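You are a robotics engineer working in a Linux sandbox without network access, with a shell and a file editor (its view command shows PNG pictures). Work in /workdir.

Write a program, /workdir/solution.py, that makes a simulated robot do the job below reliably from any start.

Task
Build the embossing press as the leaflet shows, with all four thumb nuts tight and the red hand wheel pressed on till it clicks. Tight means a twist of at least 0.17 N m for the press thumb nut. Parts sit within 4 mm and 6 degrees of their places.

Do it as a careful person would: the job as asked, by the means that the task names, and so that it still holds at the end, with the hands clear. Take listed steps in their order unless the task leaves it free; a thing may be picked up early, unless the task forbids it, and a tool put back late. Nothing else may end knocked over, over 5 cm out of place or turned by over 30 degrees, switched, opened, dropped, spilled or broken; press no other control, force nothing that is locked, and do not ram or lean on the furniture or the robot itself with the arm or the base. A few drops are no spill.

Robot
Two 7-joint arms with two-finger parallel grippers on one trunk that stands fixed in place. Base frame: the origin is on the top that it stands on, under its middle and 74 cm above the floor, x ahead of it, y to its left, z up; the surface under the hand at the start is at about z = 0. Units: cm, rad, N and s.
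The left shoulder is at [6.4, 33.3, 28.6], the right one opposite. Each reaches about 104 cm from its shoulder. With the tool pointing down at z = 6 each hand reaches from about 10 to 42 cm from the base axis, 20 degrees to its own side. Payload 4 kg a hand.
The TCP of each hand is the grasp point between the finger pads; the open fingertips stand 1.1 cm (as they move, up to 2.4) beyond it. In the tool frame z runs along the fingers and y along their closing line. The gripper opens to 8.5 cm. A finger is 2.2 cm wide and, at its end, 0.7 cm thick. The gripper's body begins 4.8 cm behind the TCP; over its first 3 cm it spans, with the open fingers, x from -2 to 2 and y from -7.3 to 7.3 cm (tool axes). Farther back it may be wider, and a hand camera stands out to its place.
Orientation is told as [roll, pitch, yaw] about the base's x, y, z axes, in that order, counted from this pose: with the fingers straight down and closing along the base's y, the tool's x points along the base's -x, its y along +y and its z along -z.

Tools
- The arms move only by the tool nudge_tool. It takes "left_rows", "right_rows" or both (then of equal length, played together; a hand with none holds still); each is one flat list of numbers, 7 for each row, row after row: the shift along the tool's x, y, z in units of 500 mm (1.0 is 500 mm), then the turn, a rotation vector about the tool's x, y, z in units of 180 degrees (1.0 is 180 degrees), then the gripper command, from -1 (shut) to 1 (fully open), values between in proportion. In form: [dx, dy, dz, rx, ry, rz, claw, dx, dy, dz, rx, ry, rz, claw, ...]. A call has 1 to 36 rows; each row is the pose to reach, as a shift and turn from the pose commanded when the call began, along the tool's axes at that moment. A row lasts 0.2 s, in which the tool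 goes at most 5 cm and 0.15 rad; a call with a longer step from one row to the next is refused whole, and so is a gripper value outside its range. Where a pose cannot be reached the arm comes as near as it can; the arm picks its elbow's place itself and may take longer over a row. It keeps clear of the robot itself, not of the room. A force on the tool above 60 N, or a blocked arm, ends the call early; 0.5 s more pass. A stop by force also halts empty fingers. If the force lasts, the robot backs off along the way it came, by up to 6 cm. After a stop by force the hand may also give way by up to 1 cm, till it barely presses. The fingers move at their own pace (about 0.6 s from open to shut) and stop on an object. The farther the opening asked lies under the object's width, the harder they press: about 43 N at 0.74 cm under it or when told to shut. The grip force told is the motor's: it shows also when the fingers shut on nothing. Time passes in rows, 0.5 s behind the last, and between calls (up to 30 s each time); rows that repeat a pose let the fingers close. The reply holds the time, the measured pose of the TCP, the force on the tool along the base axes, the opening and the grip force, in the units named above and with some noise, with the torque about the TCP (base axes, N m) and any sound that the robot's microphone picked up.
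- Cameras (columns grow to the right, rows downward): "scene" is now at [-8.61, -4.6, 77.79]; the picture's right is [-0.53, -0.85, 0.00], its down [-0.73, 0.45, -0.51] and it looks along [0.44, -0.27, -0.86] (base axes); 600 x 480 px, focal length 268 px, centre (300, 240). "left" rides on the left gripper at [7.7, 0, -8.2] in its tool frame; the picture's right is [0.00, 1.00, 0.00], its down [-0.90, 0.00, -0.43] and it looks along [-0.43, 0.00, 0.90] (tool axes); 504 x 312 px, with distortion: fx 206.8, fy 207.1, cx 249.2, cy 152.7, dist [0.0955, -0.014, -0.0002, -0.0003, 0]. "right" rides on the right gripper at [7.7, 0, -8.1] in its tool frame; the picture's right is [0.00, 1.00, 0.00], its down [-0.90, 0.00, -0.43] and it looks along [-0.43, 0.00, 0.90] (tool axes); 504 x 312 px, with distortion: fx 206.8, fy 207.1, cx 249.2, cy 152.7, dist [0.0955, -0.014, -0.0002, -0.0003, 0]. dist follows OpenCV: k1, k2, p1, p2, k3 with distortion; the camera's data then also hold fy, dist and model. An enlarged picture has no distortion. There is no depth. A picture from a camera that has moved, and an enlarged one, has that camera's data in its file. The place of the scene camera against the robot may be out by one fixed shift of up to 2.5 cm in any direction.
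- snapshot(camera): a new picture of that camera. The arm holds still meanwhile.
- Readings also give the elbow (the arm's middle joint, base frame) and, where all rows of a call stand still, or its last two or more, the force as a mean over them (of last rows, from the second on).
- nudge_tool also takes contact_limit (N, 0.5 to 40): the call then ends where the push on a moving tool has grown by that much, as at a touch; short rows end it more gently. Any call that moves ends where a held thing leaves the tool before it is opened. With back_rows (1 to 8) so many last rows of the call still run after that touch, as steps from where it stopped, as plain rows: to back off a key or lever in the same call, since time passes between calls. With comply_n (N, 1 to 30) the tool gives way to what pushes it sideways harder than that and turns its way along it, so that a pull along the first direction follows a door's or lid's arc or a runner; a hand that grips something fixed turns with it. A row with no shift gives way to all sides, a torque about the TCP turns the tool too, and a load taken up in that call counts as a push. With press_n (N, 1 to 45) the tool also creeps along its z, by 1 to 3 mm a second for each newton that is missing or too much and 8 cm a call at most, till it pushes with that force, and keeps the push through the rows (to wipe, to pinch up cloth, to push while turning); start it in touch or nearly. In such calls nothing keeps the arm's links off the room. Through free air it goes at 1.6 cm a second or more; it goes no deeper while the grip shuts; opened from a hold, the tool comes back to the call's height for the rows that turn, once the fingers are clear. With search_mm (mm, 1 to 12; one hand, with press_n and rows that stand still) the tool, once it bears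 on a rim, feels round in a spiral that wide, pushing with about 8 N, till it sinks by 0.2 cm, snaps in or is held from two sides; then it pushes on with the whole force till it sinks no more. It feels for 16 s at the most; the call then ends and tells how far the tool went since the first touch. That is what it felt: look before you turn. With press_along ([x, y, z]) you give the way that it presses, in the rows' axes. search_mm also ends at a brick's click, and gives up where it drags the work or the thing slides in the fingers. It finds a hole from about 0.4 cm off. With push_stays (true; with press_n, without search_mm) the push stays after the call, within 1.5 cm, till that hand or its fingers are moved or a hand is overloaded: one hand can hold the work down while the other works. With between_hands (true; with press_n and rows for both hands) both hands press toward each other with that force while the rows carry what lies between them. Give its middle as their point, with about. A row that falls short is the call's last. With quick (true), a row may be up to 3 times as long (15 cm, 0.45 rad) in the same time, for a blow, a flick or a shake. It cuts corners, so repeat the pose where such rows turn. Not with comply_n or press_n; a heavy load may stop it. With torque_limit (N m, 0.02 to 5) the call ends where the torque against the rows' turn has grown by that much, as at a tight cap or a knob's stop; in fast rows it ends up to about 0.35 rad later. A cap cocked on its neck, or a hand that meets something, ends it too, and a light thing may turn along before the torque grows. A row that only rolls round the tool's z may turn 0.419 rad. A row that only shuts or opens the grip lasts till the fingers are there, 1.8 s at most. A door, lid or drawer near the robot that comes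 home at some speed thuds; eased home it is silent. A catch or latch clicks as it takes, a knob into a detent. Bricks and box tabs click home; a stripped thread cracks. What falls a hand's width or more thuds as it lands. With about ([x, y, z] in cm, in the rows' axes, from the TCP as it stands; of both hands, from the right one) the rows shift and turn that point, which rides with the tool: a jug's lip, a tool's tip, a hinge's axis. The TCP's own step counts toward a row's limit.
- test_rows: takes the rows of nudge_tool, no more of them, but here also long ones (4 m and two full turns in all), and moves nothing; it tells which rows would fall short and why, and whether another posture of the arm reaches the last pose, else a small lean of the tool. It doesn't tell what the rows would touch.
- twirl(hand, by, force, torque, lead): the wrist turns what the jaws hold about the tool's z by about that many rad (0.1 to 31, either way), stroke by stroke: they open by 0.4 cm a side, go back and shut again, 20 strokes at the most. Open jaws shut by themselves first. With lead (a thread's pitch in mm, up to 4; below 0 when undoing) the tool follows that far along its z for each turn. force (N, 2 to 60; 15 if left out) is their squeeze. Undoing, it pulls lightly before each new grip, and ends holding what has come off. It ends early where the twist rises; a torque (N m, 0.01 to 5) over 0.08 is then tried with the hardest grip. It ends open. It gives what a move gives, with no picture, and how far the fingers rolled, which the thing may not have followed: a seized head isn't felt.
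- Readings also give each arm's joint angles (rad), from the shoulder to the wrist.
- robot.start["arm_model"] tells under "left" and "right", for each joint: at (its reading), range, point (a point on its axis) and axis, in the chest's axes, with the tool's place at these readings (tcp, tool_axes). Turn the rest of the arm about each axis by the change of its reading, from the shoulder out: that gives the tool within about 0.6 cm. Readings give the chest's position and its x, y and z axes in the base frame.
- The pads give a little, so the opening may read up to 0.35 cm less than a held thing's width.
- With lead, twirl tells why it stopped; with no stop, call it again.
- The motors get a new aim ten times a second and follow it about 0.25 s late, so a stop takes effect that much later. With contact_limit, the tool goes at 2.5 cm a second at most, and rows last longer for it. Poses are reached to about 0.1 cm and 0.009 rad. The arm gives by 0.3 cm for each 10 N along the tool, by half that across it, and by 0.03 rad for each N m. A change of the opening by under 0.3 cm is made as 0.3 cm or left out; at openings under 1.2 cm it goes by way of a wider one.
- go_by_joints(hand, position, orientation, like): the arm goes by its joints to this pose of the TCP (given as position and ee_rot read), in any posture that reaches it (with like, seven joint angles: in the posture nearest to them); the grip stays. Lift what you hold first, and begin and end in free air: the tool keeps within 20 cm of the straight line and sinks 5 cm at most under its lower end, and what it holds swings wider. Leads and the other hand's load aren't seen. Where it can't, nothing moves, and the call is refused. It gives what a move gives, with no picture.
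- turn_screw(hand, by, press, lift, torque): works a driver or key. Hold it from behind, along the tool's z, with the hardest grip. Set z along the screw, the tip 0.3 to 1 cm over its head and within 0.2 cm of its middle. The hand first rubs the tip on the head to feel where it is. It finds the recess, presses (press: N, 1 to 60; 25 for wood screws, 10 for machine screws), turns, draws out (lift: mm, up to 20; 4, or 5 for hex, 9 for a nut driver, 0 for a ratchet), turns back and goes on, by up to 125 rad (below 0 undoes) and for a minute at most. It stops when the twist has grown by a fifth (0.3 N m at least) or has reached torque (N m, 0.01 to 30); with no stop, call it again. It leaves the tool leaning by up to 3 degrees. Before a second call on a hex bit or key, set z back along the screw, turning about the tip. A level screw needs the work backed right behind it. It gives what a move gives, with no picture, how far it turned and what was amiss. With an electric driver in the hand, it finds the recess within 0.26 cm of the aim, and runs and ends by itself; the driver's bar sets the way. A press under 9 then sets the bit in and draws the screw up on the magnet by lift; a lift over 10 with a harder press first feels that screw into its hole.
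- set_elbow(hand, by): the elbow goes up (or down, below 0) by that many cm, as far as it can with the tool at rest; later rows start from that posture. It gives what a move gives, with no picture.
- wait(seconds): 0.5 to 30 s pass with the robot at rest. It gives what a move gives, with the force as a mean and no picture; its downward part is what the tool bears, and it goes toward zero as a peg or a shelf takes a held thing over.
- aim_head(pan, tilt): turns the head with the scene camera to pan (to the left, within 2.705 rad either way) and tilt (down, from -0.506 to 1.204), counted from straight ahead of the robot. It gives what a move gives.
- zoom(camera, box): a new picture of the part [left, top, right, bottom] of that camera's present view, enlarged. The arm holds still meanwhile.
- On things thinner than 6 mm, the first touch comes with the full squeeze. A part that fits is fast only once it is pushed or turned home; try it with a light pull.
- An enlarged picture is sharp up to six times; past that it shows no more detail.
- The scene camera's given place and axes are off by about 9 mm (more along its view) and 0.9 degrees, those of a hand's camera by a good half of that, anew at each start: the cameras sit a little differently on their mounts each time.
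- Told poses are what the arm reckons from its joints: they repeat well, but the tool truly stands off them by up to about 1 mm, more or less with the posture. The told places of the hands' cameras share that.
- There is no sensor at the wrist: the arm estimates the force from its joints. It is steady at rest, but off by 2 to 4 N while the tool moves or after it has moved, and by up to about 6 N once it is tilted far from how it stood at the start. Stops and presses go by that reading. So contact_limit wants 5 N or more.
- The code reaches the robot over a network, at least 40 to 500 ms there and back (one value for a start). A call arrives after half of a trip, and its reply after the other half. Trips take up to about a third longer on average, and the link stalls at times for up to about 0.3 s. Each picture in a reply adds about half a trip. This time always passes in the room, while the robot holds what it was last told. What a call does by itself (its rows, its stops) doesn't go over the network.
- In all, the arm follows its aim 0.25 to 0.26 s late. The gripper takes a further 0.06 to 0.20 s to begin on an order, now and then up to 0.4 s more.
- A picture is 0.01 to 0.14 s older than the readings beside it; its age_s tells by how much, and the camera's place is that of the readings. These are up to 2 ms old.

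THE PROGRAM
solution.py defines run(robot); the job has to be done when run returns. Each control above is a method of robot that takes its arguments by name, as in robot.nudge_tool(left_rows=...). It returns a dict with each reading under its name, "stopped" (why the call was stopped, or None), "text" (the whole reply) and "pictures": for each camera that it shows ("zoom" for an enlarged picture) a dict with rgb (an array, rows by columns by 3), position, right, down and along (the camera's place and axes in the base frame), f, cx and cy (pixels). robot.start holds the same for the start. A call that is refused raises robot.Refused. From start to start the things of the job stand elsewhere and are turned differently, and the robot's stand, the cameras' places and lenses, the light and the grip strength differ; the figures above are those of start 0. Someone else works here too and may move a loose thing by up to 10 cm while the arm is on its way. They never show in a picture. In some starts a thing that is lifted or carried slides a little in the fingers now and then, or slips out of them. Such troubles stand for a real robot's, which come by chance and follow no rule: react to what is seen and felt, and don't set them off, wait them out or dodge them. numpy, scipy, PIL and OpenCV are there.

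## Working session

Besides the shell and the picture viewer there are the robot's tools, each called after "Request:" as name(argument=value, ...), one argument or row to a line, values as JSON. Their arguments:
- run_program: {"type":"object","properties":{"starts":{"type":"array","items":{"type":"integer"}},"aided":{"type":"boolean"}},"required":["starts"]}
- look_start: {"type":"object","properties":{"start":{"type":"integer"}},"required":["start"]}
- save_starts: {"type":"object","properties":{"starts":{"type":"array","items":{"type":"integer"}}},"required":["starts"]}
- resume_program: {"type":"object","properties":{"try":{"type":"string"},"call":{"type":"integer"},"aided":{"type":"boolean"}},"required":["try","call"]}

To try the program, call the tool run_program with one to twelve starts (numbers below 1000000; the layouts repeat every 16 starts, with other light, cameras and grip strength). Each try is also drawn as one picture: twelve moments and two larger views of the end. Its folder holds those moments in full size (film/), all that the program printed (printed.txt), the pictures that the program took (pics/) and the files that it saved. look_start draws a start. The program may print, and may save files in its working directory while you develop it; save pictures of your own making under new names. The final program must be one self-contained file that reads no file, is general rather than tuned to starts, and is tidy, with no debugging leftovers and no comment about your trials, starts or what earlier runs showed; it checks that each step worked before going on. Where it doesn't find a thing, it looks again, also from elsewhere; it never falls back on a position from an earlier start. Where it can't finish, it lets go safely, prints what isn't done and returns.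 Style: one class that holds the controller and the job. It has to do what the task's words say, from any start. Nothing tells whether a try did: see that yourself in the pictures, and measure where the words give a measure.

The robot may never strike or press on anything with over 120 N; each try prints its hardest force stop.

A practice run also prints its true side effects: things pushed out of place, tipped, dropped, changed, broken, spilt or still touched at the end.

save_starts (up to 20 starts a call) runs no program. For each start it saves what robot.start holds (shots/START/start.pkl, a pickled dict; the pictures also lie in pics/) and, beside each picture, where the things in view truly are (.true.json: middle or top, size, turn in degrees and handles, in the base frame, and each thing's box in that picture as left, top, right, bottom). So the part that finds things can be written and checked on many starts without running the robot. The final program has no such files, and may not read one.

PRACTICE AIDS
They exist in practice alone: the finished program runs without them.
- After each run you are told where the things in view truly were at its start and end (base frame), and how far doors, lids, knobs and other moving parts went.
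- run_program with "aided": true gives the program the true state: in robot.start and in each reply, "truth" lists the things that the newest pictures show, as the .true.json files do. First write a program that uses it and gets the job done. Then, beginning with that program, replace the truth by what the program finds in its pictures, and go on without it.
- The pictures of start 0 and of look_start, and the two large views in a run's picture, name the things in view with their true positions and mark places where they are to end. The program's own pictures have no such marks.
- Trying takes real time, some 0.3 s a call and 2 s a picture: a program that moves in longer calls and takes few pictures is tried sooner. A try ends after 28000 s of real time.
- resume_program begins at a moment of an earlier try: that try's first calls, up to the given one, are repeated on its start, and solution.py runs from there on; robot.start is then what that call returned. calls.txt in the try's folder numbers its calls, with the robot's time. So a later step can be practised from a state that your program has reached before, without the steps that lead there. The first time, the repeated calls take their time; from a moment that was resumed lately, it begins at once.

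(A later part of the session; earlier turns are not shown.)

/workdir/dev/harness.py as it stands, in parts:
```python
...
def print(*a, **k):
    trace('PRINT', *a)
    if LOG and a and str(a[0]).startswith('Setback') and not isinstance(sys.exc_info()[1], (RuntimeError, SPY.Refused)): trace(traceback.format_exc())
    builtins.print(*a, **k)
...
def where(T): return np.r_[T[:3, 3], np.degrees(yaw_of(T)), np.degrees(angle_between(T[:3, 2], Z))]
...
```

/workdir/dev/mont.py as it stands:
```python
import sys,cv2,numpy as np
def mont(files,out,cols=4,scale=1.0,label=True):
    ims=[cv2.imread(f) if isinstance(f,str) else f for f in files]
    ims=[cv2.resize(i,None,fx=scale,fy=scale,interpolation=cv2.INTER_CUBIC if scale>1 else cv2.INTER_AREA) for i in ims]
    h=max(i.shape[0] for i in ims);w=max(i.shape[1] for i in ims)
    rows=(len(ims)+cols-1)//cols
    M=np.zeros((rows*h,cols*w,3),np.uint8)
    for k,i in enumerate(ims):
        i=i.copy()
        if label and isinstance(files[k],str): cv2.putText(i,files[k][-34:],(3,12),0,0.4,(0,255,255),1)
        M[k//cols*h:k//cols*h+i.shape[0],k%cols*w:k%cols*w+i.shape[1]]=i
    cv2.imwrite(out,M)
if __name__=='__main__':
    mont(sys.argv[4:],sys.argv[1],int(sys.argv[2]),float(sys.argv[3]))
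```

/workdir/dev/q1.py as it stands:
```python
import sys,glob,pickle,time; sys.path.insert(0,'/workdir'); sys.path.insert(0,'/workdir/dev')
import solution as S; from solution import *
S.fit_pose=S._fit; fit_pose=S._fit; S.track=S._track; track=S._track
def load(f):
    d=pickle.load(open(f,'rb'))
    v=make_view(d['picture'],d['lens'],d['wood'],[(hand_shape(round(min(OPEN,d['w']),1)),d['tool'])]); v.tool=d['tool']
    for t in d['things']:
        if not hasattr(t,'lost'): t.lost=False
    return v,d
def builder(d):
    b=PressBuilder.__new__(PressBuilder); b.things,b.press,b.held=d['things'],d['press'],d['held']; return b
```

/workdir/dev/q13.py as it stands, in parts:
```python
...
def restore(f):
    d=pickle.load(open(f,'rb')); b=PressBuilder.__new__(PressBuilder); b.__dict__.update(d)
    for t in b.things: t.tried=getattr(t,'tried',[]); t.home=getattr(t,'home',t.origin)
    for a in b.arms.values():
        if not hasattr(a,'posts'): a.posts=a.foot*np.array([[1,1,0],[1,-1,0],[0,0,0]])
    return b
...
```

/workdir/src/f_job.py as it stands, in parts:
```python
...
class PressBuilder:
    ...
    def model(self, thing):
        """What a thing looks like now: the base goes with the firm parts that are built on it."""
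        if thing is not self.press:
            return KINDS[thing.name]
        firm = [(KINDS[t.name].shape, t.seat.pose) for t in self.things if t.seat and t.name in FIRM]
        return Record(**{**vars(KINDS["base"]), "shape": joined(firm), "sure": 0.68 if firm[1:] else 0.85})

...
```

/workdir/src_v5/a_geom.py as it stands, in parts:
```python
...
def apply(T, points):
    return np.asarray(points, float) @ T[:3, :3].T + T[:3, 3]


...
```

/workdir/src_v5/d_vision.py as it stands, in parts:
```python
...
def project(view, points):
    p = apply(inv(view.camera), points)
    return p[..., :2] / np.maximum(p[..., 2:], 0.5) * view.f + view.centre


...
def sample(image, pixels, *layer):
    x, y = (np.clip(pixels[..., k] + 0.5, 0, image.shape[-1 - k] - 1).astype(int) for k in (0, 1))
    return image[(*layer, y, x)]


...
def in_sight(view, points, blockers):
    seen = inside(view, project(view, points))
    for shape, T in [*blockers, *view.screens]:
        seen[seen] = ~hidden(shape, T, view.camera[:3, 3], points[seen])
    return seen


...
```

```bash
cd /workdir && sed -n 301,600p src/f_job.py
```

```text
        if thing.name == "die":
            best.pose = max(best.pose, best.pose @ shift(z=0.4) @ turn(X, np.pi), key=lambda T: star_evidence(views, T))
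        return best

    def find(self, thing):
        """Looks for a thing that was moved or has fallen: at its last place, round it, and then all over the table."""
        def guesses():
            yield thing.pose
            views = []
            for target in [middle_of(thing)] * 2 + self.sweep():
                view = self.look_at(target * (1, 1, 0), 40, 22, unlike=views[-1:])
                if view:
                    views.append(view)
                    fits = self.sightings(thing, view, [0.4], self.in_work_area)
                    if self.press and thing is not self.press:
                        fits += self.sightings(thing, view, [5.8, 11], lambda p: apart(p, self.press.pose[:3, 3]) < 7)
                    yield from [fit.pose for fit in sorted(fits, key=lambda fit: -fit.score)[:3] if fit.score > 0.55]

        def merit(fit):
            place = centre_of(thing.name, fit.pose)
            tries = sum(apart(place, T[:3, 3]) < 3 for T in thing.tried[1:])
            likely = max(np.exp(-apart(place, middle_of(thing)) / 40), ramp(fit.trust, 0.75, 0.95))
            return fit.evidence * likely * 0.8 ** tries

        fits, visited = [], []
        enough = 0.75 if KINDS[thing.name].colour in ("teal", "orange", "red") else 0.85
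        for guess in guesses():
            if sum(np.linalg.norm(centre_of(thing.name, guess) - place) < 3 for place in visited) < 2:
                visited.append(centre_of(thing.name, guess))
                fits += filter(None, [self.examine(thing, guess)])
                if fits and fits[-1].trust > enough and merit(fits[-1]) > 120:
                    break
        best = max((fit for fit in fits if fit.trust > 0.66), key=merit, default=None)
        if best is None:
            raise RuntimeError(f"the {thing.name} was not found")
        T = settled(thing.name, best.pose)
        if thing is self.press:
            T = min(on_table(T), on_table(T) @ turn(Z, np.pi), key=lambda T: abs(wrap(yaw_of(T) - yaw_of(thing.pose))))
        self.set_pose(thing, T)
        thing.lost, thing.score = False, best.trust

    def calibrate(self):
        """Circles the camera over the base: that gives the camera's true mounting, and the base's pose."""
        base, T = KINDS["base"], self.press.pose
        out = unit(T[:3, 3] - self.foot)
        middle = self.foot + out * max(23, apart(T[:3, 3], self.foot))
        outline = np.r_[box(8.2, 8, (-0.5, -0.5)), [(*rod, 14) for rod in RODS]]
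        views, label = [], 0.0
        for roll, aside in ((-2.2, 0), (-0.75, 0), (0.75, 0), (2.2, 0), (0.3, 7), (-0.3, -7)):
            x, y, _ = middle + aside * np.cross(Z, out)
            self.travel(flat(x, y, 24, np.arctan2(out[1], out[0]) + np.pi + roll) @ DOWN, opening=OPEN)
            view = self.look(apply(T, outline))
            fit = max((fit_pose([view], base, T @ turn(Z, a), (1, 1, 0.6, 0.02, 0.02, 0.06))
                       for a in ((0,) if views else (0, QUARTER))), key=lambda fit: fit.score)
            fit = fit_pose([view], base, fit.pose, (0.5, 0.5, 0.5, 0.03, 0.03, 0.03), search=False)
            if fit.trust > 0.8:
                views.append((view.told, inv(view.camera) @ fit.pose))
                label += label_evidence(view, fit.pose) - label_evidence(view, fit.pose @ turn(Z, np.pi))
                T = on_table(fit.pose)
        lens, T, error = calibration(self.rounds + [views]) if len(views) >= 4 else (None, None, np.inf)
        if error > 0.003:
            self.press.lost = True
            raise RuntimeError("the base was not seen well")
        self.lens = lens
        self.rounds.append(views)
        self.set_pose(self.press, T @ turn(Z, np.pi * (label < 0)))

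    def recheck(self, thing):
        """A close look at a loose thing from where the hand is."""
        part = self.model(thing)
        view = self.look(padded(corners_of(thing), 1.2))
        turns = np.arange(4 // part.repeats if part.repeats and thing.pose[2, 2] > 0.99 and not thing.seat else 1)
        spin = 0.1 if part.repeats or abs(thing.pose[2, 2]) < 0.99 else 0
        fit = max((fit_pose([view], part, thing.pose @ turn(Z, k * QUARTER), (0.7, 0.7, 0, 0, 0, spin),
                            blockers=self.around(thing)) for k in turns), key=lambda fit: fit.score)
        if fit.trust < min(0.68, 0.72 * thing.score):
            thing.lost = True
            raise RuntimeError(f"the {thing.name} is not where it was")
        self.set_pose(thing, fit.pose)

    def track_press(self, view):
        """Brings the press's pose up to date from a view; tells whether the press was seen."""
        T = self.press.pose
        fit = track([view], self.model(self.press), T, (0.2, 0.2, 0.05, 0.002, 0.002, 0.02), T @ shift(z=10),
                    self.around(self.press))
        self.press.lost = fit.support < 0.5
        if not self.press.lost:
            self.set_pose(self.press, on_table(fit.pose, 10))
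        return not self.press.lost

    def track_bed(self, view):
        """Brings up to date how the bed lies in the press, where it is free to slide."""
        bed = next(t for t in self.things if t.name == "bed")
        fit = track([view], KINDS["bed"], bed.pose, (0.05, 0.2, 0, 0, 0, 0.005), self.press.pose, self.around(bed))
        if fit.support > 0.5:
            bed.pose, bed.seat.pose = fit.pose, inv(self.press.pose) @ fit.pose
        return bed

    def observe(self):
        """Measures, in one picture, how the held part sits in the fingers and where the press stands. Gives the
        view if both were seen."""
        thing = self.held
        thing.pose = self.tool() @ thing.in_hand
        view = self.look(padded(np.r_[corners_of(thing), corners_of(self.press)], 0.5))
        pads = view.tool @ shift(z=tip_length(self.grips.width) - 0.6)
        fit = track([view], KINDS[thing.name], view.tool @ thing.in_hand, (0.12, 0.06, 0.04, 0.005, 0.015, 0.005), pads,
                    self.around(thing), wide=(0.6, 0.06, 0.6, 0.005, 0.12, 0.005))
        if fit.trust < 0.55:
            return None
        thing.pose, thing.in_hand = fit.pose, inv(view.tool) @ fit.pose
        return view if self.track_press(view) else None

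    def inspect(self, thing):
        """Looks at a part that is built in; gives its height over its seat."""
        view = self.look(padded(corners_of(thing), 1.0))
        fit = track([view], KINDS[thing.name], thing.pose, (0.15, 0.15, 0.3, 0.02, 0.02, 0.02), None, self.around(thing))
        aside, height, angle = misfit(thing.name, fit.pose, thing.pose)
        if fit.trust < 0.55 or aside > 0.45 or abs(height) > thing.seat.home + 0.35 or angle > 0.1:
            thing.seat, thing.lost = None, True
            raise RuntimeError(f"the {thing.name} was not seen in its seat")
        return height

    # ------------------------------------------------------------ taking and putting down

    def plan(self, thing, grips, ends, back=9):
        """Chooses how to hold a thing, so that it can be taken and brought through one of the lists of poses.
        Gives the tool's pose in the thing's frame, that list, the cost, and how much is in the way of taking it."""
        picks = [thing.pose @ G for G in grips.poses]
        tried = [sum(likeness(T, F) for F in thing.tried) for T in picks]
        pick_cost, pick_joints = postures(self.arm, [[T @ shift(z=-back), T, shift(z=4) @ T] for T in picks])
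        pick_cost += [10 * (1 + T[2, 2]) + setbacks for T, setbacks in zip(picks, tried)]
        end_cost, end_joints = postures(self.arm, [[T @ G for T in path] for G in grips.poses for path in ends])
        cost = pick_cost[:, None] + end_cost.reshape(len(picks), -1)
        cost += 0.05 * np.abs(end_joints.reshape(len(picks), -1, 7) - pick_joints[:, None]).sum(axis=2)

        def crowding(T, place, others, backs):
            """A cost for the lack of room round the hand at T, and that far back, with the thing at that place."""
            floor = min(apply(place, KINDS[thing.name].shape.corners)[:, 2].min(), 1.4)
            if T[2, 2] > -STEEPEST or apply(T, hand_shape(round(grips.width, 1)).corners)[:, 2].min() < floor:
                return np.inf
            room = min((clearance(hand_shape(OPEN if s == back else round(grips.opening, 1)), T @ shift(z=-s), *other)
                        for other in others for s in backs), default=5)
            return 8 * max(0, 0.4 - room) + 40 * (room <= 0) + 20 * max(0, T[2, 2] + 0.62)

        at_pick = functools.cache(lambda i: crowding(picks[i], thing.pose, self.around(thing), (0, 3, 6, back)))
        best = Record(cost=np.inf, hindrance=np.inf)
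        for i, j in zip(*np.unravel_index(np.argsort(cost, axis=None), cost.shape)):
            if cost[i, j] >= best.cost:
                break
            end, total = ends[j][-1], cost[i, j] + at_pick(i)
            if total < best.cost:
                others = [(shape, T) for shape, T in self.around(thing, end[:3, 3])
                          if thing.name != "die" or shape is not KINDS["bed"].shape]
                total += crowding(end @ grips.poses[i], end, others, [0])
            if total < best.cost:
                best = Record(hold=grips.poses[i], path=ends[j], cost=total, hindrance=at_pick(i) + tried[i])
        return best

    def reach(self, thing, grips, ends, back=9):
        """Looks closely at a thing and brings the open jaws round it. Gives the chosen list of poses."""
        for _ in range(3):
            choice, expected = self.plan(thing, grips, ends(), back), thing.pose
            if np.isinf(choice.cost):
                thing.lost = True
                raise RuntimeError(f"the {thing.name} is out of reach")
            thing.tried.append(expected @ choice.hold)
            self.travel(thing.tried[-1] @ shift(z=-back), thing.tried[-1:], opening=OPEN)
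            self.recheck(thing)
            change = vector_of(inv(expected) @ thing.pose)
            if np.linalg.norm(change[:3]) < 1.0 and np.linalg.norm(change[3:]) < 0.2:
                break
        goal = thing.pose @ choice.hold
        self.opening[self.hand] = grips.opening
        self.approach(goal @ shift(z=3.5 - back), pace=2)
        if not self.move(goal, pace=0.5, contact_limit=8):
            self.settle(goal)
        elif (inv(goal) @ self.tool())[2, 3] > -0.3:
            self.glide(0.05 * Z)
        else:
            self.give_up_grip(thing, "the fingers met something on the way to")
        return choice.path

    def give_up_grip(self, thing, why):
        thing.lost = True
        self.move(self.tool() @ shift(z=-6), pace=1.5)
        raise RuntimeError(f"{why} the {thing.name}")

    def take(self, thing, grips, ends, back=9):
        """Grips a thing so that it can go through one of the lists of poses, and gives that list."""
        path = self.reach(thing, grips, ends, back)
        self.jaws(0)
        if abs(self.width() - grips.width) > 0.45:
            self.jaws(grips.opening)
            self.give_up_grip(thing, "the jaws missed")
        thing.in_hand, thing.origin = inv(self.tool()) @ thing.pose, thing.pose
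        self.held, self.grips = thing, grips
        return path

    def let_go(self, away):
        self.held = None
        self.jaws(self.grips.opening)
        self.glide(away)

    def put_down(self, T):
        """Sets the held part down, by feel, at about pose T."""
        thing = self.held
        self.carry(shift(z=1.2) @ T @ inv(thing.in_hand))
        self.glide(-2.2 * Z, pace=0.15, contact_limit=6)
        self.glide(0.1 * Z)
        thing.pose = self.tool() @ thing.in_hand
        thing.lost = True
        self.let_go(-7 * self.tool()[:3, 2])

    def survey_ground(self, thing):
        """Looks over the table: gives places that are bare but for the thing itself, and places that are not."""
        press = self.press.pose[:3, 3]
        view = self.look_at(press, 45, 40)
        ground = np.array(grid(np.arange(-40, 40, 0.5), np.arange(-40, 40, 0.5), [0.6])) + press
        busy = sample(edge_maps(view, 2).max(axis=0), project(view, ground)) > 0.2
        busy &= ~hidden(outline_of(thing.name), thing.pose, view.camera[:3, 3], ground)
        known = np.vstack([self.arm.posts] + [apply(t.home, KINDS[t.name].shape.corners) for t in self.things])
        busy |= ~in_sight(view, ground, []) | (outside_of(known, ground) > 0)
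        for other in self.things:
            if other is not thing:
                busy |= outside_of(corners_of(other), ground) < 0.5
        return ground[~busy], ground[busy]

    def spare_poses(self, name, turned, bare, busy):
        """Poses on bare ground for a part turned like this, a fallen one lying so that the hand can lean along it,
        and a cost for how awkward they are."""
        shape, random = KINDS[name].shape, np.random.default_rng(0)
        poses = np.array([flat(*place, yaw) @ turned for place in random.choice(bare, 600) for yaw in ALL_ROUND])
        outline = np.r_[random.choice(shape.points, 60), KINDS[name].core] @ poses[:, :2, :3].swapaxes(1, 2)
        room = KDTree(busy[:, :2]).query(outline + poses[:, None, :2, 3])[0]
        cost = (50 * (room < 0.4).mean(axis=1) + 6 * ramp(room.min(axis=1), 2.5, 0)
                + 6 * ramp(apart(poses[:, None, :3, 3], self.arm.posts).min(axis=1), 24, 14))
        best = np.argsort(cost + random.uniform(0, 2, len(cost)))[:300]
        leaning = turn(Y, angle_between(turned[:3, 2], Z) / 2) @ DOWN
        holds = [[flat(*centre_of(name, T), np.arctan2(T[1, 2], T[0, 2])) @ leaning] for T in poses[best]]
        cost = cost[best] + np.minimum(postures(self.arm, holds)[0], 30)
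        return poses[best[np.argsort(cost)[:20]]], np.sort(cost)[:20].mean()

    def drag(self, thing, busy):
        """Pulls a part that the jaws cannot get round toward open ground, with the fingertips on top of it."""
        shape, tree = KINDS[thing.name].shape, KDTree(busy[:, :2])
        outline = apply(thing.pose, shape.points[::5])[:, :2]
        way = max((turn(Z, yaw)[:3, 0] * length for yaw in ALL_ROUND for length in (2, 4, 6)),
                  key=lambda way: sum(tree.query(outline + s * way[:2])[0].clip(0, 2).mean() for s in (0.3, 0.6, 1)))
        line = middle_of(thing) + np.outer(np.arange(0, 6, 0.1), Z)
        top = line[np.argmax(depth_in(outline_of(thing.name).solids, apply(inv(thing.pose), line)) < 0)]
        holds = [flat(*top + (tip_length(0) + 1) * Z, yaw) @ DOWN for yaw in ALL_ROUND]
        hold = holds[postures(self.arm, [[T, pose(way) @ T] for T in holds])[0].argmin()]
        thing.tried.append(hold)
        thing.lost = True
        self.travel(hold, [pose(way) @ hold], opening=0)
        if self.glide(-2 * Z, pace=0.15, contact_limit=6):
            self.glide(way, pace=0.3, press_n=8)
        self.glide(5 * Z)

    def set_aside(self, thing):
        """Turns a part that cannot be built in as it lies toward upright, and brings it home or to a bare spot."""
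        ground, options = self.survey_ground(thing), []
        if len(thing.tried) % 5 == 4:
            return self.drag(thing, ground[1])
        for bite, risk in ((1.2, 0), (0.4, 6)):
            for grips, turned in spare_grips(thing.name, thing.pose, bite):
                fallen = angle_between(turned[:3, 2], Z)
                homes = [(twins(thing.name, thing.home), -8)] if fallen < 0.5 else []
                for poses, cost in [self.spare_poses(thing.name, turned, *ground), *homes]:
                    ends = [[shift(z=4) @ T, T] for T in poses]
                    options.append((risk + cost + self.plan(thing, grips, ends).cost + 7 * fallen, grips, ends))
        cost, grips, ends = min(options, key=lambda option: option[0])
        self.put_down(self.take(thing, grips, lambda: ends)[-1])
        thing.tried.clear()

    # ------------------------------------------------------------ building in

    def tool_for(self, place, height):
        """The tool pose that holds the part this high over its seat."""
        return self.press.pose @ place @ shift(z=height) @ inv(self.held.in_hand)

    def height_over(self, place):
        return (inv(self.press.pose @ place) @ self.tool() @ self.held.in_hand)[2, 3]

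    def lower(self, target):
        """Lowers the held part into its seat; if it catches, the hand feels round for the way in. Tells whether the
        part got home."""
        down = -(self.press.pose @ target.pose)[:3, 2]
        self.glide((self.height_over(target.pose) + 0.45) * down, pace=0.15, contact_limit=7)
        if self.height_over(target.pose) > target.home:
            self.push(down, 9, search_mm=4)
        if self.height_over(target.pose) < target.home:
            return True
        self.glide(-0.25 * down)
        return False

    def aim(self, target, height):
        """Looks at the held part and the press, and brings the part to that height over its seat."""
        view = self.observe()
        if view and target.name == "die":
```

```bash
cd /workdir && sed -n 601,870p src/f_job.py; cat dev/harness.py dev/x4.py
```

```text
            bed = self.track_bed(view)
            target.pose = min(twins("die", bed.seat.pose @ POCKET), key=lambda T: np.abs(T - target.pose).max())
        if view:
            self.settle(self.tool_for(target.pose, height))
        return view is not None

    def ways_in(self, target):
        """For each way round that a part fits its seat: its pose where the way in begins, and in the seat."""
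        top = target.entry + 1.5
        if target.name != "wheel":
            top = max(top, PRESS_HEIGHT + 0.6 - target.pose[2, 3] - KINDS[target.name].shape.corners[:, 2].min())
        return [[T @ shift(z=top), T] for T in twins(target.name, self.press.pose @ target.pose)]

    def insert(self, thing, target):
        """Takes an upright part and puts it into its seat."""
        path = self.take(thing, GRIPS[thing.name], lambda: self.ways_in(target))
        top = (inv(path[1]) @ path[0])[2, 3]
        target = seat(thing.name, inv(self.press.pose) @ path[-1], target.entry, target.home)
        way_out, self.heard = path[-1][:3, 2], ""
        self.carry(self.tool_for(target.pose, top))
        seen, height = top < target.entry + 2 or self.aim(target, target.entry + 0.8), target.entry + 0.3
        for _ in range(5):
            seen = seen and self.aim(target, height)
            if seen and self.lower(target):
                thing.seat, thing.pose = target, self.press.pose @ target.pose
                self.let_go(6 * way_out)
                return
            height = self.height_over(target.pose)
        self.glide((top - self.height_over(target.pose)) * way_out, pace=0.7)
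        raise RuntimeError(f"the {thing.name} did not go in" if seen else f"the {thing.name} or the press was not seen")

    def fit_part(self, target):
        """Builds in the nearest loose part of the seat's kind, wherever and however it lies, and gives that part."""
        place = self.press.pose @ target.pose
        mates = [t for t in self.things if t.name == target.name]
        for thing in mates:
            if thing.seat and apart(thing.pose[:3, 3], place[:3, 3]) < 1:
                return thing
        thing = min((t for t in mates if not t.seat), key=lambda t: apart(middle_of(t), place[:3, 3]) - 100 * t.lost)
        for _ in range(6):
            if thing.lost:
                self.find(thing)
            aside, height, angle = misfit(thing.name, thing.pose, place)
            if aside < 0.6 and -0.5 < height < target.home + 0.1 and angle < 0.09:
                thing.seat = Record(**vars(target))
                return thing
            if thing.pose[2, 2] > 0.88 and self.plan(thing, GRIPS[thing.name], self.ways_in(target)).hindrance < 9:
                self.insert(thing, target)
                self.inspect(thing)
                return thing
            self.set_aside(thing)
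        raise RuntimeError(f"the {thing.name} could not be laid ready")

    def centre_bed(self):
        """Checks that the bed still lies in the middle of the press, and slides it back if not."""
        for _ in range(3):
            view = self.look_at(self.press.pose[:3, 3] + 6 * Z, 28, 9)
            if not self.track_press(view):
                raise RuntimeError("the press is not where it was")
            bed = self.track_bed(view)
            next(t for t in self.things if t.name == "die").seat.pose = bed.seat.pose @ POCKET
            off = bed.seat.pose[1, 3]
            if abs(off) < 0.2:
                return
            self.reach(bed, GRIPS["bed"], lambda: [[bed.pose]])
            self.jaws(0)
            self.glide(-off * self.press.pose[:3, 1], pace=0.1, contact_limit=15)
            self.jaws(GRIPS["bed"].opening)
            self.glide(6 * Z)
            bed.seat.pose[1, 3] = 0
            self.set_pose(self.press, self.press.pose)
        raise RuntimeError("the bed does not stay in the middle")

    def fit_nut(self, target):
        """Puts a nut on its rod and spins it down till the twist is reached."""
        nut, grips = self.fit_part(target), GRIPS["nut"]
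        holds = [target.pose @ shift(z=0.4) @ G for G in grips.poses]
        cost, joints = postures(self.arm, [[self.press.pose @ H] for H in holds])
        hold = holds[np.argmin(cost + 0.1 * np.abs(joints - self.reading("joint angles")).max(axis=1))]
        self.travel(shift(z=6) @ self.press.pose @ hold, [self.press.pose @ hold], opening=grips.opening)
        if not self.track_press(self.look(padded(corners_of(self.press), 0.5))):
            raise RuntimeError("the press is not where it was")
        goal = self.press.pose @ hold
        self.settle(shift(z=2.5) @ goal, pace=2)
        if self.move(goal, pace=0.5, contact_limit=8):
            raise RuntimeError("the fingers met something beside the nut")
        for _ in range(7):
            self.move(flat(*goal[:3, 3], heading(self.tool())) @ DOWN)
            stopped = self.order("twirl", hand=self.hand, by=31, force=15, torque=NUT_TORQUE, lead=1.0)
            if stopped:
                break
        self.glide(6 * Z)
        if self.inspect(nut) > 0.25 or "rose to the torque" not in (stopped or ""):
            raise RuntimeError("the nut is not down and tight")

    def fit_wheel(self, target):
        """Puts the wheel on its shaft, backs the press with the other hand and pushes on the cap till it clicks."""
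        self.fit_part(target)
        T = self.press.pose
        out = T[:3, 0]
        leaning = (turn(Y, np.pi / 4) @ DOWN)[:3, :3]
        back, front = turn(Z, np.pi)[:3, :3] @ leaning, leaning @ turn(Z, np.pi)[:3, :3]
        brace = T @ pose((-4.8, 0, 7.6) - back @ (1.1, 0, tip_length(4.5)), back)
        push = T @ pose((8.15, 0, 7.3) - front @ (-1.1, 0, tip_length(0)), front)
        if np.abs(self.tool() - push)[:3, :3].max() > 0.3 or self.tool()[2, 3] > 15:
            self.travel(pose(5 * out) @ push, [push])
        self.jaws(0)
        self.travel(pose(-3 * out) @ brace, [brace], self.helper, opening=4.5)
        self.move(pose(-0.6 * out) @ brace, 1, self.helper)
        self.move(pose(0.8 * out) @ brace, 0.1, self.helper, contact_limit=8)
        self.settle(pose(1.2 * out) @ push)
        self.glide(-2.2 * out, pace=0.12, contact_limit=7)
        for force in (26, 34, 42):
            self.push(-out, force)
            if self.clicked():
                break
        self.move(pose(5 * out) @ push, 1)
        self.move(pose(-4 * out) @ brace, 1, self.helper)
        if not self.clicked():
            self.press.lost = True
            raise RuntimeError("the wheel did not click")

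    def clicked(self):
        return "snap" in self.heard or "click" in self.heard

    # ------------------------------------------------------------ setting up

    def choose_station(self, view):
        """A free place between the parts where the hand can work straight down, the wheel's side facing away
        from the helping arm."""
        here = self.press.pose[:3, 3]
        ground = np.array(grid(np.arange(-30, 30, 0.5), np.arange(-30, 30, 0.5), [0.6])) + here
        seen = in_sight(view, ground, [(make_shape([box(8.2, 8, (0, 14))]), self.press.pose)])
        taken = ground[seen & (sample(cv2.blur(view.colours["wood"], (5, 5)), project(view, ground)) < 0.2)]
        places = np.array(grid(np.arange(-18, 18.5), np.arange(-18, 18.5), [0])) + here
        room = KDTree(taken[:, :2]).query(places[:, :2])[0]
        cost = (8 * np.maximum(10.8 - room, 0) + np.maximum(12.5 - room, 0) + 0.1 * apart(places, here)
                + 2 * np.maximum(30 - apart(places, self.foot), 0)
                + outside_of(np.vstack([corners_of(t) for t in self.things]), places))
        best = places[cost.argmin()]
        side = np.cross(Z, best - self.foot)
        side *= np.sign(side @ (best - self.arms[self.helper].foot))
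        return flat(*best, np.arctan2(side[1], side[0]))

    def at_station(self):
        aside, _, angle = misfit("base", self.press.pose, self.station)
        return aside < 1.5 and angle < 0.15

    def shift_base(self):
        """Takes the base by a wall and brings it toward the station, turning it as far as one grip allows."""
        def ends(share):
            T = self.press.pose
            angle = share * wrap(yaw_of(self.station) - yaw_of(T))
            return [[flat(*T[:3, 3] + (self.station - T)[:3, 3] * min(1, 2 * s), yaw_of(T) + angle * s)
                     for s in np.linspace(0, 1, 7)]]

        for hold, share in (("wall faces", 1), ("wall faces", 0.6), ("wall faces", 0.3), ("wall ends", 0)):
            if np.isfinite(self.plan(self.press, GRIPS[hold], ends(share), 16).cost):
                break
        path = self.take(self.press, GRIPS[hold], lambda: ends(share), 16)
        lift = shift(z=0.8 if share else 0.1)
        self.follow(along([self.tool()] + [lift @ T @ inv(self.press.in_hand) for T in path], 0.8, 0.06))
        self.set_base_down()
        self.recheck(self.press)

    def set_base_down(self):
        T = self.tool() @ self.press.in_hand
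        self.glide(-T[2, 3] * Z, pace=0.2, contact_limit=18)
        self.set_pose(self.press, on_table(T))
        self.let_go(-13 * self.tool()[:3, 2])

    def find_base(self):
        """Clears the other arm away, finds the base from high up and gauges the camera on it."""
        for hand in HANDS:
            self.rise(30, hand)
        foot = self.arms[self.helper].foot
        self.travel(flat(foot[0] + 35, foot[1], 32, QUARTER) @ DOWN, hand=self.helper)
        self.things, self.press = [], None
        self.note(self.look_at(self.middle, 45, 60), ["base"])
        self.survey(["base"], [])
        base = self.things[0] if self.things else new_thing("base", pose(self.middle), 0)
        if not self.things:
            self.find(base)
        self.things, self.press, base.seat = [base], base, seat("base", np.eye(4))
        self.calibrate()

    def find_parts(self):
        """Finds all loose parts, looks closely at the doubtful ones, and chooses where to build."""
        self.things = [self.press]
        wide = self.look_at(self.press.pose[:3, 3], 45, 40)
        self.note(wide, ["frame", "block", "top plate", "wheel"])
        groups = [[middle_of(t) for t in self.things if t.name in group]
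                  for group in (("frame", "block"), ("top plate", "wheel"))]
        self.things = [self.press]
        self.survey(list(KINDS)[1:], [np.mean(group, axis=0) for group in groups if group])
        for name in KINDS:
            self.things += [new_thing(name, pose(self.middle + 20 * Z), 0) for _ in range(NEEDED[name] - self.count(name))]
        for thing in self.things[1:]:
            thing.lost = thing.score < 0.9
        for thing in self.things:
            if thing.lost:
                self.find(thing)
            thing.home = thing.pose
        self.station = self.choose_station(wide)

    def set_up_base(self):
        """Puts the base where both hands can work on it."""
        for _ in range(6):
            if not self.at_station():
                self.shift_base()
            if self.at_station():
                self.calibrate()
                if self.at_station():
                    return
        raise RuntimeError("the base could not be set up")

    # ------------------------------------------------------------ the job

    def clear_hands(self):
        """Puts back what is held and lifts both hands clear."""
        if self.held and self.held is self.press:
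            self.set_base_down()
        elif self.held:
            self.put_down(self.held.origin)
        elif self.grips and not self.opening[self.hand]:
            self.jaws(self.grips.opening)
        for hand in HANDS:
            self.rise(25, hand)

    def attempt(self, job):
        """Does one step, starting afresh after each setback; tells whether it worked."""
        for k in range(TRIES):
            try:
                if k:
                    self.clear_hands()
                    if self.press and self.press.lost:
                        self.find(self.press)
                job()
                return True
            except Exception as setback:
                print(f"Setback: {setback}.")
        return False

    def steps(self):
        yield "find the base", self.find_base
        yield "find the parts", self.find_parts
        yield "set up the base", self.set_up_base
        for target in SEATS:
            job = {"nut": self.fit_nut, "wheel": self.fit_wheel}.get(target.name, self.fit_part)
            yield f"fit the {target.name}", functools.partial(job, target)
            if target.name == "drive roller":
                yield "centre the bed", self.centre_bed

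    def build(self):
        todo = list(self.steps())
        while todo and self.attempt(todo[0][1]):
            todo.pop(0)
        self.attempt(self.clear_hands)
        print("Not done: " + ", ".join(title for title, job in todo) + "." if todo else "The press is built.")


def run(robot):
    PressBuilder(robot).build()


# ================= development harness (not part of the final program)
import pickle, time, os, traceback, sys, builtins
CONFIG = dict()
LOG = None
def short(t):
    for a, b in (("the force on the tool changed by as much as was asked", "CONTACT"), ("; the commanded pose now lies on the row's line, as far along as the tool got", ""), ("; the commanded pose is now the measured one", ""), ("stopped in ", ""), ("it sank and bears again, or is held from two sides", "SANK"), ("tool went since the first touch", ""), (" (left hand)", ""), (" (right hand)", "")): t = t.replace(a, b)
    return t
def _fmt(x):
    if isinstance(x, str): return short(x)
    if isinstance(x, np.ndarray): return np.array2string(x.astype(float), precision=2, suppress_small=True, separator=' ', max_line_width=200).replace('  ', ' ')
    if isinstance(x, (float, np.floating)): return f'{x:.2f}'
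    return str(x)
def trace(*a):
    if LOG: LOG.write(f'{SPY.n:4d} {SPY.t:6.1f} ' + ' '.join(_fmt(x) for x in a) + '\n'); LOG.flush()
def print(*a, **k):
    trace('PRINT', *a)
    if LOG and a and str(a[0]).startswith('Setback') and not isinstance(sys.exc_info()[1], (RuntimeError, SPY.Refused)): trace(traceback.format_exc())
    builtins.print(*a, **k)
class Spy:
    def __init__(s, robot): s.r = robot; s.n = 0; s.start = robot.start; s.Refused = robot.Refused; s.t = 0; s.pics = []
    def __getattr__(s, name):
        f = getattr(s.r, name)
        def g(**k):
            try: r = f(**k)
            except s.Refused as e:
                s.n += 1; trace('REFUSED', name, str(e)[:300], np.array(k.get('like', [])), np.array(k.get('position', []))); raise
            s.n += 1
            if 'time' in r: s.t = r['time']
            extra = [l for l in r['text'].split('\n') if l.strip() and not l.startswith(('left_', 'right_', 'chest', 'head', 'time', 'left joints', 'right joints'))]
            text = short(' / '.join(extra) or r['stopped'] or '')
            if name not in ('zoom', 'snapshot') and text and not (text.endswith('CONTACT') and len(text) < 18): trace('#', name, '|', text[:400])
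            if name == 'zoom': s.pics.append(r['pictures']['zoom'])
            return r
        return g
_fit, _track, _calibration = fit_pose, track, calibration
_drawn = {}; _last = []
def _name(part): return next((k for k, p in KINDS.items() if p is part), 'press')
def fit_pose(views, part, T, spread, about=None, blockers=(), search=True):
    f = _fit(views, part, T, spread, about, blockers, search); _last.append(f)
    if LOG:
        for v in views: _drawn.setdefault(v.n, (v, []))[1].append((_name(part), part.shape, f, list(blockers)))
    return f
def track(views, part, T, spread, about=None, blockers=(), wide=None):
    _last.clear(); f = _track(views, part, T, spread, about, blockers, wide)
    trace('  track', _name(part), 'trust', f.trust, 'sup', np.array([g.support for g in _last]), f.step)
    for v in views:
        if v.n in _drawn: _drawn[v.n][1][:] = [e for e in _drawn[v.n][1] if e[2] is f or not any(e[2] is g for g in _last)]
    return f
def calibration(r):
    out = _calibration(r); trace('  calibration', len(r[-1]), vector_of(out[0]) * [1, 1, 1, 100, 100, 100], f'{out[2]:.4f}'); return out
def _flush():
    for n, (v, fits) in list(_drawn.items()):
        im = cv2.resize(v.rgb[..., ::-1], None, fx=1.5, fy=1.5, interpolation=cv2.INTER_CUBIC)
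        im = (255 * (im / 255.) ** 0.8).astype(np.uint8)
        best = {}
        for name, sh, f, bl in fits:
            key = (name, *np.round(f.pose[:2, 3] / 4))
            if key not in best or f.evidence >= best[key][2].evidence: best[key] = (name, sh, f, bl)
        for j, (name, sh, f, bl) in enumerate(best.values()):
            if len(best) > 4 and f.score < 0.5: continue
            i = visible_edges(v, sh, f.pose, bl)
            for u in (project(v, apply(f.pose, sh.points[i])) + 0.5) * 1.5 - 0.5: cv2.circle(im, tuple((u * 16).round().astype(int)), 10, (255, 0, 255) if name != 'press' else (0, 255, 0), -1, cv2.LINE_AA, 4)
            u = project(v, f.pose[:3, 3]) * 1.5
            cv2.putText(im, f'{name} {f.score:.2f} {f.trust:.2f}', (3, 28 + 14 * j) if len(best) <= 3 else tuple(u.astype(int)), 0, 0.45, (0, 255, 255), 1)
        cv2.imwrite(f'fit_{n:04d}.jpg', im, [1, 85])
    _drawn.clear()
def where(T): return np.r_[T[:3, 3], np.degrees(yaw_of(T)), np.degrees(angle_between(T[:3, 2], Z))]
class Dev(PressBuilder):
    def look(s, *a, **k):
        if len(_drawn) > 3: _flush()
        v = super().look(*a, **k); v.n = s.robot.n; _drawn[v.n] = (v, [])
        if CONFIG.get('keep'):
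            pickle.dump(dict(picture=s.robot.pics[-1], lens=s.lens, wood=s.wood, tool=v.tool, w=s.width(), things=s.things, held=s.held, press=s.press), open(f'view_{s.robot.n:04d}.pkl', 'wb'))
        s.robot.pics.clear()
        return v
    def recheck(s, thing):
        _last.clear(); before = thing.pose
        try: super().recheck(thing)
        finally: trace('  recheck', thing.name, 'trust', np.array([f.trust for f in _last]), 'score', max(f.score for f in _last), vector_of(inv(before) @ thing.pose)[[0, 1, 5]])
    def examine(s, thing, guess):
        f = super().examine(thing, guess); trace('  examine', thing.name, where(guess), '->', *(() if f is None else (where(f.pose), 'trust', f.trust, 'ev', round(f.evidence)))); return f
    def find(s, thing):
        trace('find', thing.name, where(thing.pose)); super().find(thing); trace('found', thing.name, where(thing.pose))
    def survey(s, names, first):
        super().survey(names, first); trace('survey', ' '.join(f'{t.name[:5]}={t.score:.2f}' for t in s.things))
    def choose_station(s, view):
        T = super().choose_station(view); trace('station', where(T), apart(T[:3, 3], s.foot), 'from', where(s.press.pose)); return T
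    def take(s, thing, grips, ends, back=9):
        p = super().take(thing, grips, ends, back); trace('take', thing.name, s.width(), f'({grips.width})', 'lean', np.degrees(angle_between(s.tool()[:3, 2], -Z)), 'radial', apart(s.tool()[:3, 3], s.foot)); return p
    def lower(s, target):
        def once(tag):
            s._hs = []; ok = PressBuilder.lower(s, target); hs = s._hs[1:]; hs = hs[:1] if hs[0] < target.home else hs
            trace(tag, target.name, ok, len(hs) - 1, ' '.join(f'{h:.2f}' for h in hs)); return ok
        for r in CONFIG.get('trials', []):
            a = np.random.default_rng(s.robot.n).uniform(0, 7); off = r * np.array([np.cos(a), np.sin(a)]); P = s.press.pose; H = s.held.in_hand
            s.settle(s.tool_for(target.pose @ shift(*off), target.entry + 0.3)); once(f'TRIAL {r} {_fmt(off)}')
            s.glide((target.entry + 0.8 - s.height_over(target.pose)) * (s.press.pose @ target.pose)[:3, 2], pace=0.4); s.aim(target, target.entry + 0.3)
            trace('   moved', vector_of(inv(P) @ s.press.pose)[[0, 1, 5]], 'slid', vector_of(s.held.in_hand @ inv(H))[[0, 2, 4]])
        return once('lower')
    def height_over(s, place):
        h = super().height_over(place); getattr(s, '_hs', []).append(h); return h
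    def track_bed(s, view):
        b = super().track_bed(view); trace('  bed at', b.seat.pose[:2, 3]); return b
    def set_aside(s, thing):
        trace('set aside', thing.name, where(thing.pose)); super().set_aside(thing)
    def spare_poses(s, name, turned, bare, busy):
        ends, cost = super().spare_poses(name, turned, bare, busy); trace('  spare', np.degrees(angle_between(turned[:3, 2], Z)), 'cost', cost); return ends, cost
    def plan(s, thing, grips, ends, back=9):
        p = super().plan(thing, grips, ends, back)
        if p.hindrance > 0 and (np.isfinite(p.cost) or len(ends) < 3): trace('  plan', thing.name, grips.width, 'cost', p.cost, 'hindrance', p.hindrance)
        return p
    def put_down(s, T):
        trace('put down', where(T)); super().put_down(T)
    def order(s, name, **k):
        if name == 'twirl' and CONFIG.get('no_twirl'): s._tight = True; return 'rose to the torque'
        if name == 'go_by_joints' and s.held: trace('carry by joints')
        r = super().order(name, **k)
        if k.get('press_n') and not k.get('search_mm'): trace('  pushed', k['press_n'], s.reading('wrist_force') @ s.press.pose[:3, :3])
        return r
    def inspect(s, thing):
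        h = super().inspect(thing)
        return 0 if CONFIG.get('no_twirl') else h
    def follow(s, poses, hand=None, **feel):
        drops = CONFIG.get('drop', {})
        if s.held and drops.get(s.held.name) and len(poses) > 20 and not feel and s.held.origin[2, 2] > 0.9:
            k = int((len(poses) - 1) * drops[s.held.name].pop(0)); super().follow(poses[:k + 1]); trace('FORCED DROP', s.held.name, where(s.tool() @ s.held.in_hand))
            s.opening[s.hand] = min(OPEN, s.grips.width + 0.8); super().follow(poses[k + 1:k + 4] or poses[-1:]); s.jaws(0)
        return super().follow(poses, hand, **feel)
    def steps(s):
        for k, (title, job) in enumerate(super().steps()):
            if CONFIG.get('first', 0) <= k <= CONFIG.get('last', 99):
                def go(k=k, title=title, job=job):
                    _flush(); d = {a: v for a, v in s.__dict__.items() if a not in ('robot', 'state')}; d['_step'] = k
                    pickle.dump(d, open(f'state_{s.robot.n:04d}.pkl', 'wb')); trace('===', k, title, f'cpu {time.process_time():.0f}'); job()
                yield title, go
def run(robot):
    global SPY, LOG
    SPY = Spy(robot); LOG = open('log.txt', 'w')
    if isinstance(CONFIG.get('resume'), list):
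        def t_of(f):
            return float(next(l for l in open(os.path.dirname(f) + '/log.txt') if '===' in l and int(l.split()[0]) == int(f[-8:-4])).split()[1])
        CONFIG['resume'] = min(CONFIG['resume'], key=lambda f: abs(t_of(f) - robot.start['time']))
    if CONFIG.get('resume'):
        b = Dev.__new__(Dev); b.__dict__.update(pickle.load(open(CONFIG['resume'], 'rb'))); b.robot, b.state = SPY, robot.start
        CONFIG['last'] = b._step + CONFIG.get('more', 99)
        CONFIG['first'] = b._step; SPY.n = int(CONFIG['resume'][-8:-4])
    else: b = Dev(SPY)
    if CONFIG.get('random_drops'):
        g = np.random.default_rng(int(abs(robot.start['pictures']['scene']['position'].sum()) * 1e4) + CONFIG.get('seed', 0))
        CONFIG['drop'] = {n: [round(g.uniform(0.1, 1.0), 2)] for n in g.choice(CONFIG.get('drop_kinds', list(KINDS)[1:]), CONFIG['random_drops'], replace=False).tolist()}; trace('DROPS', CONFIG['drop'])
    try: (globals().get('experiment') or Dev.build)(b)
    except Exception: trace(traceback.format_exc()); traceback.print_exc(file=sys.stdout)
    finally:
        _flush(); trace('end', f'cpu {time.process_time():.0f}', *([where(b.press.pose)] if b.press else []))
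def experiment(b):
    k_move = [4, 7, 10, 12, 14, 17][int(abs(b.state['pictures']['scene']['position'].sum()) * 1e4) % 6]
    for k, (title, job) in enumerate(list(b.steps())):
        if k == k_move:
            g = np.random.default_rng(k); a = g.uniform(0, 7)
            b.set_pose(b.press, shift(7 * np.cos(a), 7 * np.sin(a)) @ b.press.pose @ turn(Z, 0.25)); trace('FAKE MOVE', k, where(b.press.pose))
        if title == 'fit the wheel':
            global NUT_TORQUE
            NUT_TORQUE = 0.18; trace('RECHECK NUTS')
            for target in SEATS[-5:-1]: b.attempt(functools.partial(b.fit_nut, target))
        if not b.attempt(job): break
    b.attempt(b.clear_hands)
```

```bash
cd /workdir && ls runs | tail -8; ls runs/035_start94 | head -80 | tr '\n' ' '; grep -n "FAKE" -A22 runs/035_start94/log.txt | cut -c1-200; cat dev/q17.py | head -40
```

```text
033_start81
034_start76
035_start91
035_start92
035_start93
035_start94
035_start95
035_start96
calls.txt film film.png fit_0007.jpg fit_0010.jpg fit_0013.jpg fit_0016.jpg fit_0019.jpg fit_0022.jpg fit_0025.jpg fit_0028.jpg fit_0031.jpg fit_0034.jpg fit_0037.jpg fit_0040.jpg fit_0043.jpg fit_0046.jpg fit_0049.jpg fit_0053.jpg fit_0064.jpg fit_0068.jpg fit_0080.jpg fit_0084.jpg fit_0087.jpg fit_0090.jpg fit_0093.jpg fit_0096.jpg fit_0099.jpg fit_0102.jpg fit_0111.jpg fit_0118.jpg fit_0125.jpg fit_0129.jpg fit_0138.jpg fit_0145.jpg fit_0151.jpg fit_0158.jpg fit_0162.jpg fit_0171.jpg fit_0175.jpg fit_0183.jpg fit_0187.jpg fit_0197.jpg fit_0201.jpg fit_0208.jpg fit_0212.jpg fit_0221.jpg fit_0225.jpg fit_0232.jpg fit_0236.jpg fit_0246.jpg fit_0250.jpg fit_0257.jpg fit_0261.jpg fit_0264.jpg fit_0277.jpg fit_0280.jpg fit_0289.jpg fit_0293.jpg fit_0301.jpg fit_0305.jpg fit_0317.jpg fit_0320.jpg fit_0323.jpg fit_0326.jpg fit_0329.jpg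 fit_0333.jpg fit_0342.jpg fit_0346.jpg fit_0354.jpg fit_0358.jpg fit_0367.jpg fit_0375.jpg fit_0379.jpg fit_0388.jpg fit_0395.jpg fit_0399.jpg fit_0411.jpg fit_0415.jpg fit_0424.jpg 143: 411 1069.4 FAKE MOVE 14 [ 41.9 -30.96  0.  -66.72  0. ]
144- 411 1069.4 === 14 fit the nut cpu 67
145- 415 1081.2   recheck nut trust [0.94] score 0.94 [ 0.06 0.02 -0. ]
146- 421 1092.5 take nut 2.24 (2.35) lean 0.11 radial 51.13
147- 424 1100.5   track nut trust 1.19 sup [0.89] [ 0.09 0.  0.01 0.  0.  -0. ]
148- 424 1100.5   track press trust 0.15 sup [0.13 0.13 0.19] [-1.45 1.27 0.07 -0.  0.  -0.01]
149- 425 1102.6 PRINT Setback: the nut or the press was not seen.
150- 425 1102.6 put down [40.54 4.72 0.6 -0.  0. ]
151- 432 1119.2 find base [ 41.9 -30.96  0.  -66.72  0. ]
152- 439 1133.1   examine base [ 41.9 -30.96  0.  -66.72  0. ] -> [ 42.27 -31.62 -0.14 -74.99 18.05] trust 0.17 ev -1720
153- 473 1210.5 PRINT Setback: the base was not found.
154- 473 1210.5 find base [ 41.9 -30.96  0.  -66.72  0. ]
155- 480 1227.1   examine base [ 41.9 -30.96  0.  -66.72  0. ] -> [ 41.37 -31.52 -0.77 -62.99 20.55] trust 0.14 ev -1666
156- 514 1298.4 PRINT Setback: the base was not found.
157- 514 1298.4 find base [ 41.9 -30.96  0.  -66.72  0. ]
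158- 521 1315.1   examine base [ 41.9 -30.96  0.  -66.72  0. ] -> [ 41.34 -31.26 -0.3 -64.6  17.13] trust 0.16 ev -1697
159- 555 1386.1 PRINT Setback: the base was not found.
160- 555 1386.1 find base [ 41.9 -30.96  0.  -66.72  0. ]
161- 562 1402.6   examine base [ 41.9 -30.96  0.  -66.72  0. ] -> [ 41.41 -31.22 -0.6 -63.8  15.63] trust 0.15 ev -1761
162- 596 1475.4 PRINT Setback: the base was not found.
163- 596 1475.4 find base [ 41.9 -30.96  0.  -66.72  0. ]
164- 603 1491.8   examine base [ 41.9 -30.96  0.  -66.72  0. ] -> [ 41.3 -31.38  0.02 -64.24 19.56] trust 0.17 ev -1623
165- 637 1562.4 PRINT Setback: the base was not found.
from q13 import *
cases=[('026_start76',98,118,'frame'),('026_start76',98,170,'frame'),('027_start82',89,98,'frame'),('027_start82',89,139,'frame'),('025_start79',88,97,'frame'),('029_start70',430,454,'block'),('024_start81',135,None,'steel roller')]
ims=[]
for run,st,n,name in cases:
    b=restore(f'/workdir/runs/{run}/state_{st:04d}.pkl')
    if n is None:
        n=int(next(l for l in open(f'/workdir/runs/{run}/log.txt') if ' spare ' in l).split()[0])
    v,d=load(sorted(f for f in glob.glob(f'/workdir/runs/{run}/view_*.pkl') if int(f[-8:-4])<=n)[-1])
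    b.things=d['things']; b.press=d['press']
    t=min([t for t in b.things if t.name==name and not t.seat],key=lambda t:apart(middle_of(t),b.press.pose[:3,3])); t.tried=[]
    b.look_at=lambda *a,**k:v
    def take(thing,grips,ends):
        p=b.plan(thing,grips,ends()); T=p.path[-1]
        print(run,where(t.pose),'->',grips.width,'lean',round(np.degrees(angle_between((t.pose@p.hold)[:3,2],-Z))),'cost',round(p.cost,1),round(p.hindrance,1),where(T),T[:3,2],round(time.time()-t0),'s')
        im=v.rgb[...,::-1].copy()
        for u in project(v,apply(T,KINDS[name].shape.points)): cv2.circle(im,tuple(u.astype(int)),0,(255,0,255),-1)
        ims.append(im); return p.path
    b.take=take; b.put_down=lambda T:None
    t0=time.time(); b.set_aside(t)
mont(ims,'m.png',3,0.85)
```

```bash
cd /workdir && cat dev/q13.py; ls runs/035_start94/view_04[3-7]*; cat > dev/q20.py <<'EOF'
from q13 import *
run='035_start94'
b=restore(f'/workdir/runs/{run}/state_0411.pkl')
fs=[f for f in sorted(glob.glob(f'/workdir/runs/{run}/view_*.pkl')) if 439<int(f[-8:-4])<=473]
true=load(f'/workdir/runs/{run}/view_0399.pkl')[1]['press'].pose
print(where(true))
ims=[]
for f in fs[:4]:
    v,d=load(f); b.things=d['things']; b.press=d['press']
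    part=b.model(b.press)
    core=apply(true,part.core)
    print(f[-8:-4], sample(v.colours['dark'],project(v,core)).round(1), in_sight(v,core,[(part.shape,true)]).astype(int))
    im=v.rgb[...,::-1].copy()
    for u in project(v,core): cv2.circle(im,tuple(u.astype(int)),2,(255,0,255),-1)
    ims.append(im); ims.append(cv2.cvtColor((v.colours['dark']*255).astype(np.uint8),cv2.COLOR_GRAY2BGR))
mont(ims,'m.png',2,1.0)
EOF
cd dev && python3 q20.py
```

```text
from q1 import *
from mont import mont
np.set_printoptions(precision=2,suppress=True,linewidth=200)
def restore(f):
    d=pickle.load(open(f,'rb')); b=PressBuilder.__new__(PressBuilder); b.__dict__.update(d)
    for t in b.things: t.tried=getattr(t,'tried',[]); t.home=getattr(t,'home',t.origin)
    for a in b.arms.values():
        if not hasattr(a,'posts'): a.posts=a.foot*np.array([[1,1,0],[1,-1,0],[0,0,0]])
    return b
def widest(run,n):
    fs=[f for f in sorted(glob.glob(f'/workdir/runs/{run}/view_*.pkl')) if int(f[-8:-4])<=n]
    return load(fs[-1])[0]
if __name__=='__main__':
  ims=[]
  for run,st,name,T,vn in (('023_start74',158,'frame',flat(27.18,-56.96,0,0),178),('023_start74',259,'frame',None,222),('023_start72',398,'drive roller',None,338),('023_start73',295,'drive roller',None,283)):
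    b=restore(f'/workdir/runs/{run}/state_{st:04d}.pkl')
    t=[t for t in b.things if t.name==name and not t.seat][-1]
    if T is not None: t.pose=load(f'/workdir/runs/{run}/view_{vn:04d}.pkl')[1]['things'][b.things.index(t) if 0 else [id(x) for x in b.things].index(id(t))].pose
    t.lost=False
    v=widest(run,vn); b.look_at=lambda *a,**k:v
    t0=time.time(); ground=b.survey_ground(t); print(run,name,where(t.pose),len(ground[0]))
    im=cv2.resize(v.rgb[...,::-1],None,fx=1.4,fy=1.4)
    for u in project(v,ground[0]): cv2.circle(im,tuple((u*1.4).astype(int)),0,(0,200,0),-1)
    for grips,turned in spare_grips(name,t.pose):
        ends,cost=b.spare_poses(name,turned,*ground); ends=[[shift(z=4)@T,T] for T in ends]
        p=b.plan(t,grips,ends); print('  ',grips.width,len(grips.poses),round(np.degrees(angle_between(turned[:3,2],Z))),round(cost,1),round(p.cost,1),round(p.hindrance,1),where(p.path[-1]) if np.isfinite(p.cost) else '',round(time.time()-t0,1))
        if np.isfinite(p.cost):
            for u in project(v,apply(p.path[-1],KINDS[name].shape.points)): cv2.circle(im,tuple((u*1.4).astype(int)),0,(255,0,255),-1)
    ims.append(im)
  mont(ims,'m.png',2,1.0)ls: cannot access 'runs/035_start94/view_04[3-7]*': No such file or directory
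Traceback (most recent call last):
  File "/workdir/dev/q20.py", line 5, in <module>
    true=load(f'/workdir/runs/{run}/view_0399.pkl')[1]['press'].pose
         ~~~~^^^^^^^^^^^^^^^^^^^^^^^^^^^^^^^^^^^^^^
  File "/workdir/dev/q1.py", line 5, in load
    d=pickle.load(open(f,'rb'))
                  ~~~~^^^^^^^^
FileNotFoundError: [Errno 2] No such file or directory: '/workdir/runs/035_start94/view_0399.pkl'
```

```bash
cd /workdir && cat dev/q1.py; ls runs/035_start94/pics | wc -l; ls runs/035_start94/pics | sed -n '150,175p' | tr '\n' ' '; ls runs/035_start94 | grep -v jpg | tr '\n' ' '; df -h . | tail -1
```

```text
import sys,glob,pickle,time; sys.path.insert(0,'/workdir'); sys.path.insert(0,'/workdir/dev')
import solution as S; from solution import *
S.fit_pose=S._fit; fit_pose=S._fit; S.track=S._track; track=S._track
def load(f):
    d=pickle.load(open(f,'rb'))
    v=make_view(d['picture'],d['lens'],d['wood'],[(hand_shape(round(min(OPEN,d['w']),1)),d['tool'])]); v.tool=d['tool']
    for t in d['things']:
        if not hasattr(t,'lost'): t.lost=False
    return v,d
def builder(d):
    b=PressBuilder.__new__(PressBuilder); b.things,b.press,b.held=d['things'],d['press'],d['held']; return b
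550
194_zoom.png 204_zoom.json 204_zoom.png 208_zoom.json 208_zoom.png 217_zoom.json 217_zoom.png 222_zoom.json 222_zoom.png 233_zoom.json 233_zoom.png 237_zoom.json 237_zoom.png 245_zoom.json 245_zoom.png 249_zoom.json 249_zoom.png 259_zoom.json 259_zoom.png 263_zoom.json 263_zoom.png 271_zoom.json 271_zoom.png 275_zoom.json 275_zoom.png 286_zoom.json calls.txt film film.png log.txt pics printed.txt solution.py state_0000.pkl state_0025.pkl state_0049.pkl state_0099.pkl state_0125.pkl state_0158.pkl state_0183.pkl state_0208.pkl state_0232.pkl state_0257.pkl state_0277.pkl state_0301.pkl state_0314.pkl state_0354.pkl state_0375.pkl state_0411.pkl /dev/vda        252G  6.1G   76G   8% /
```

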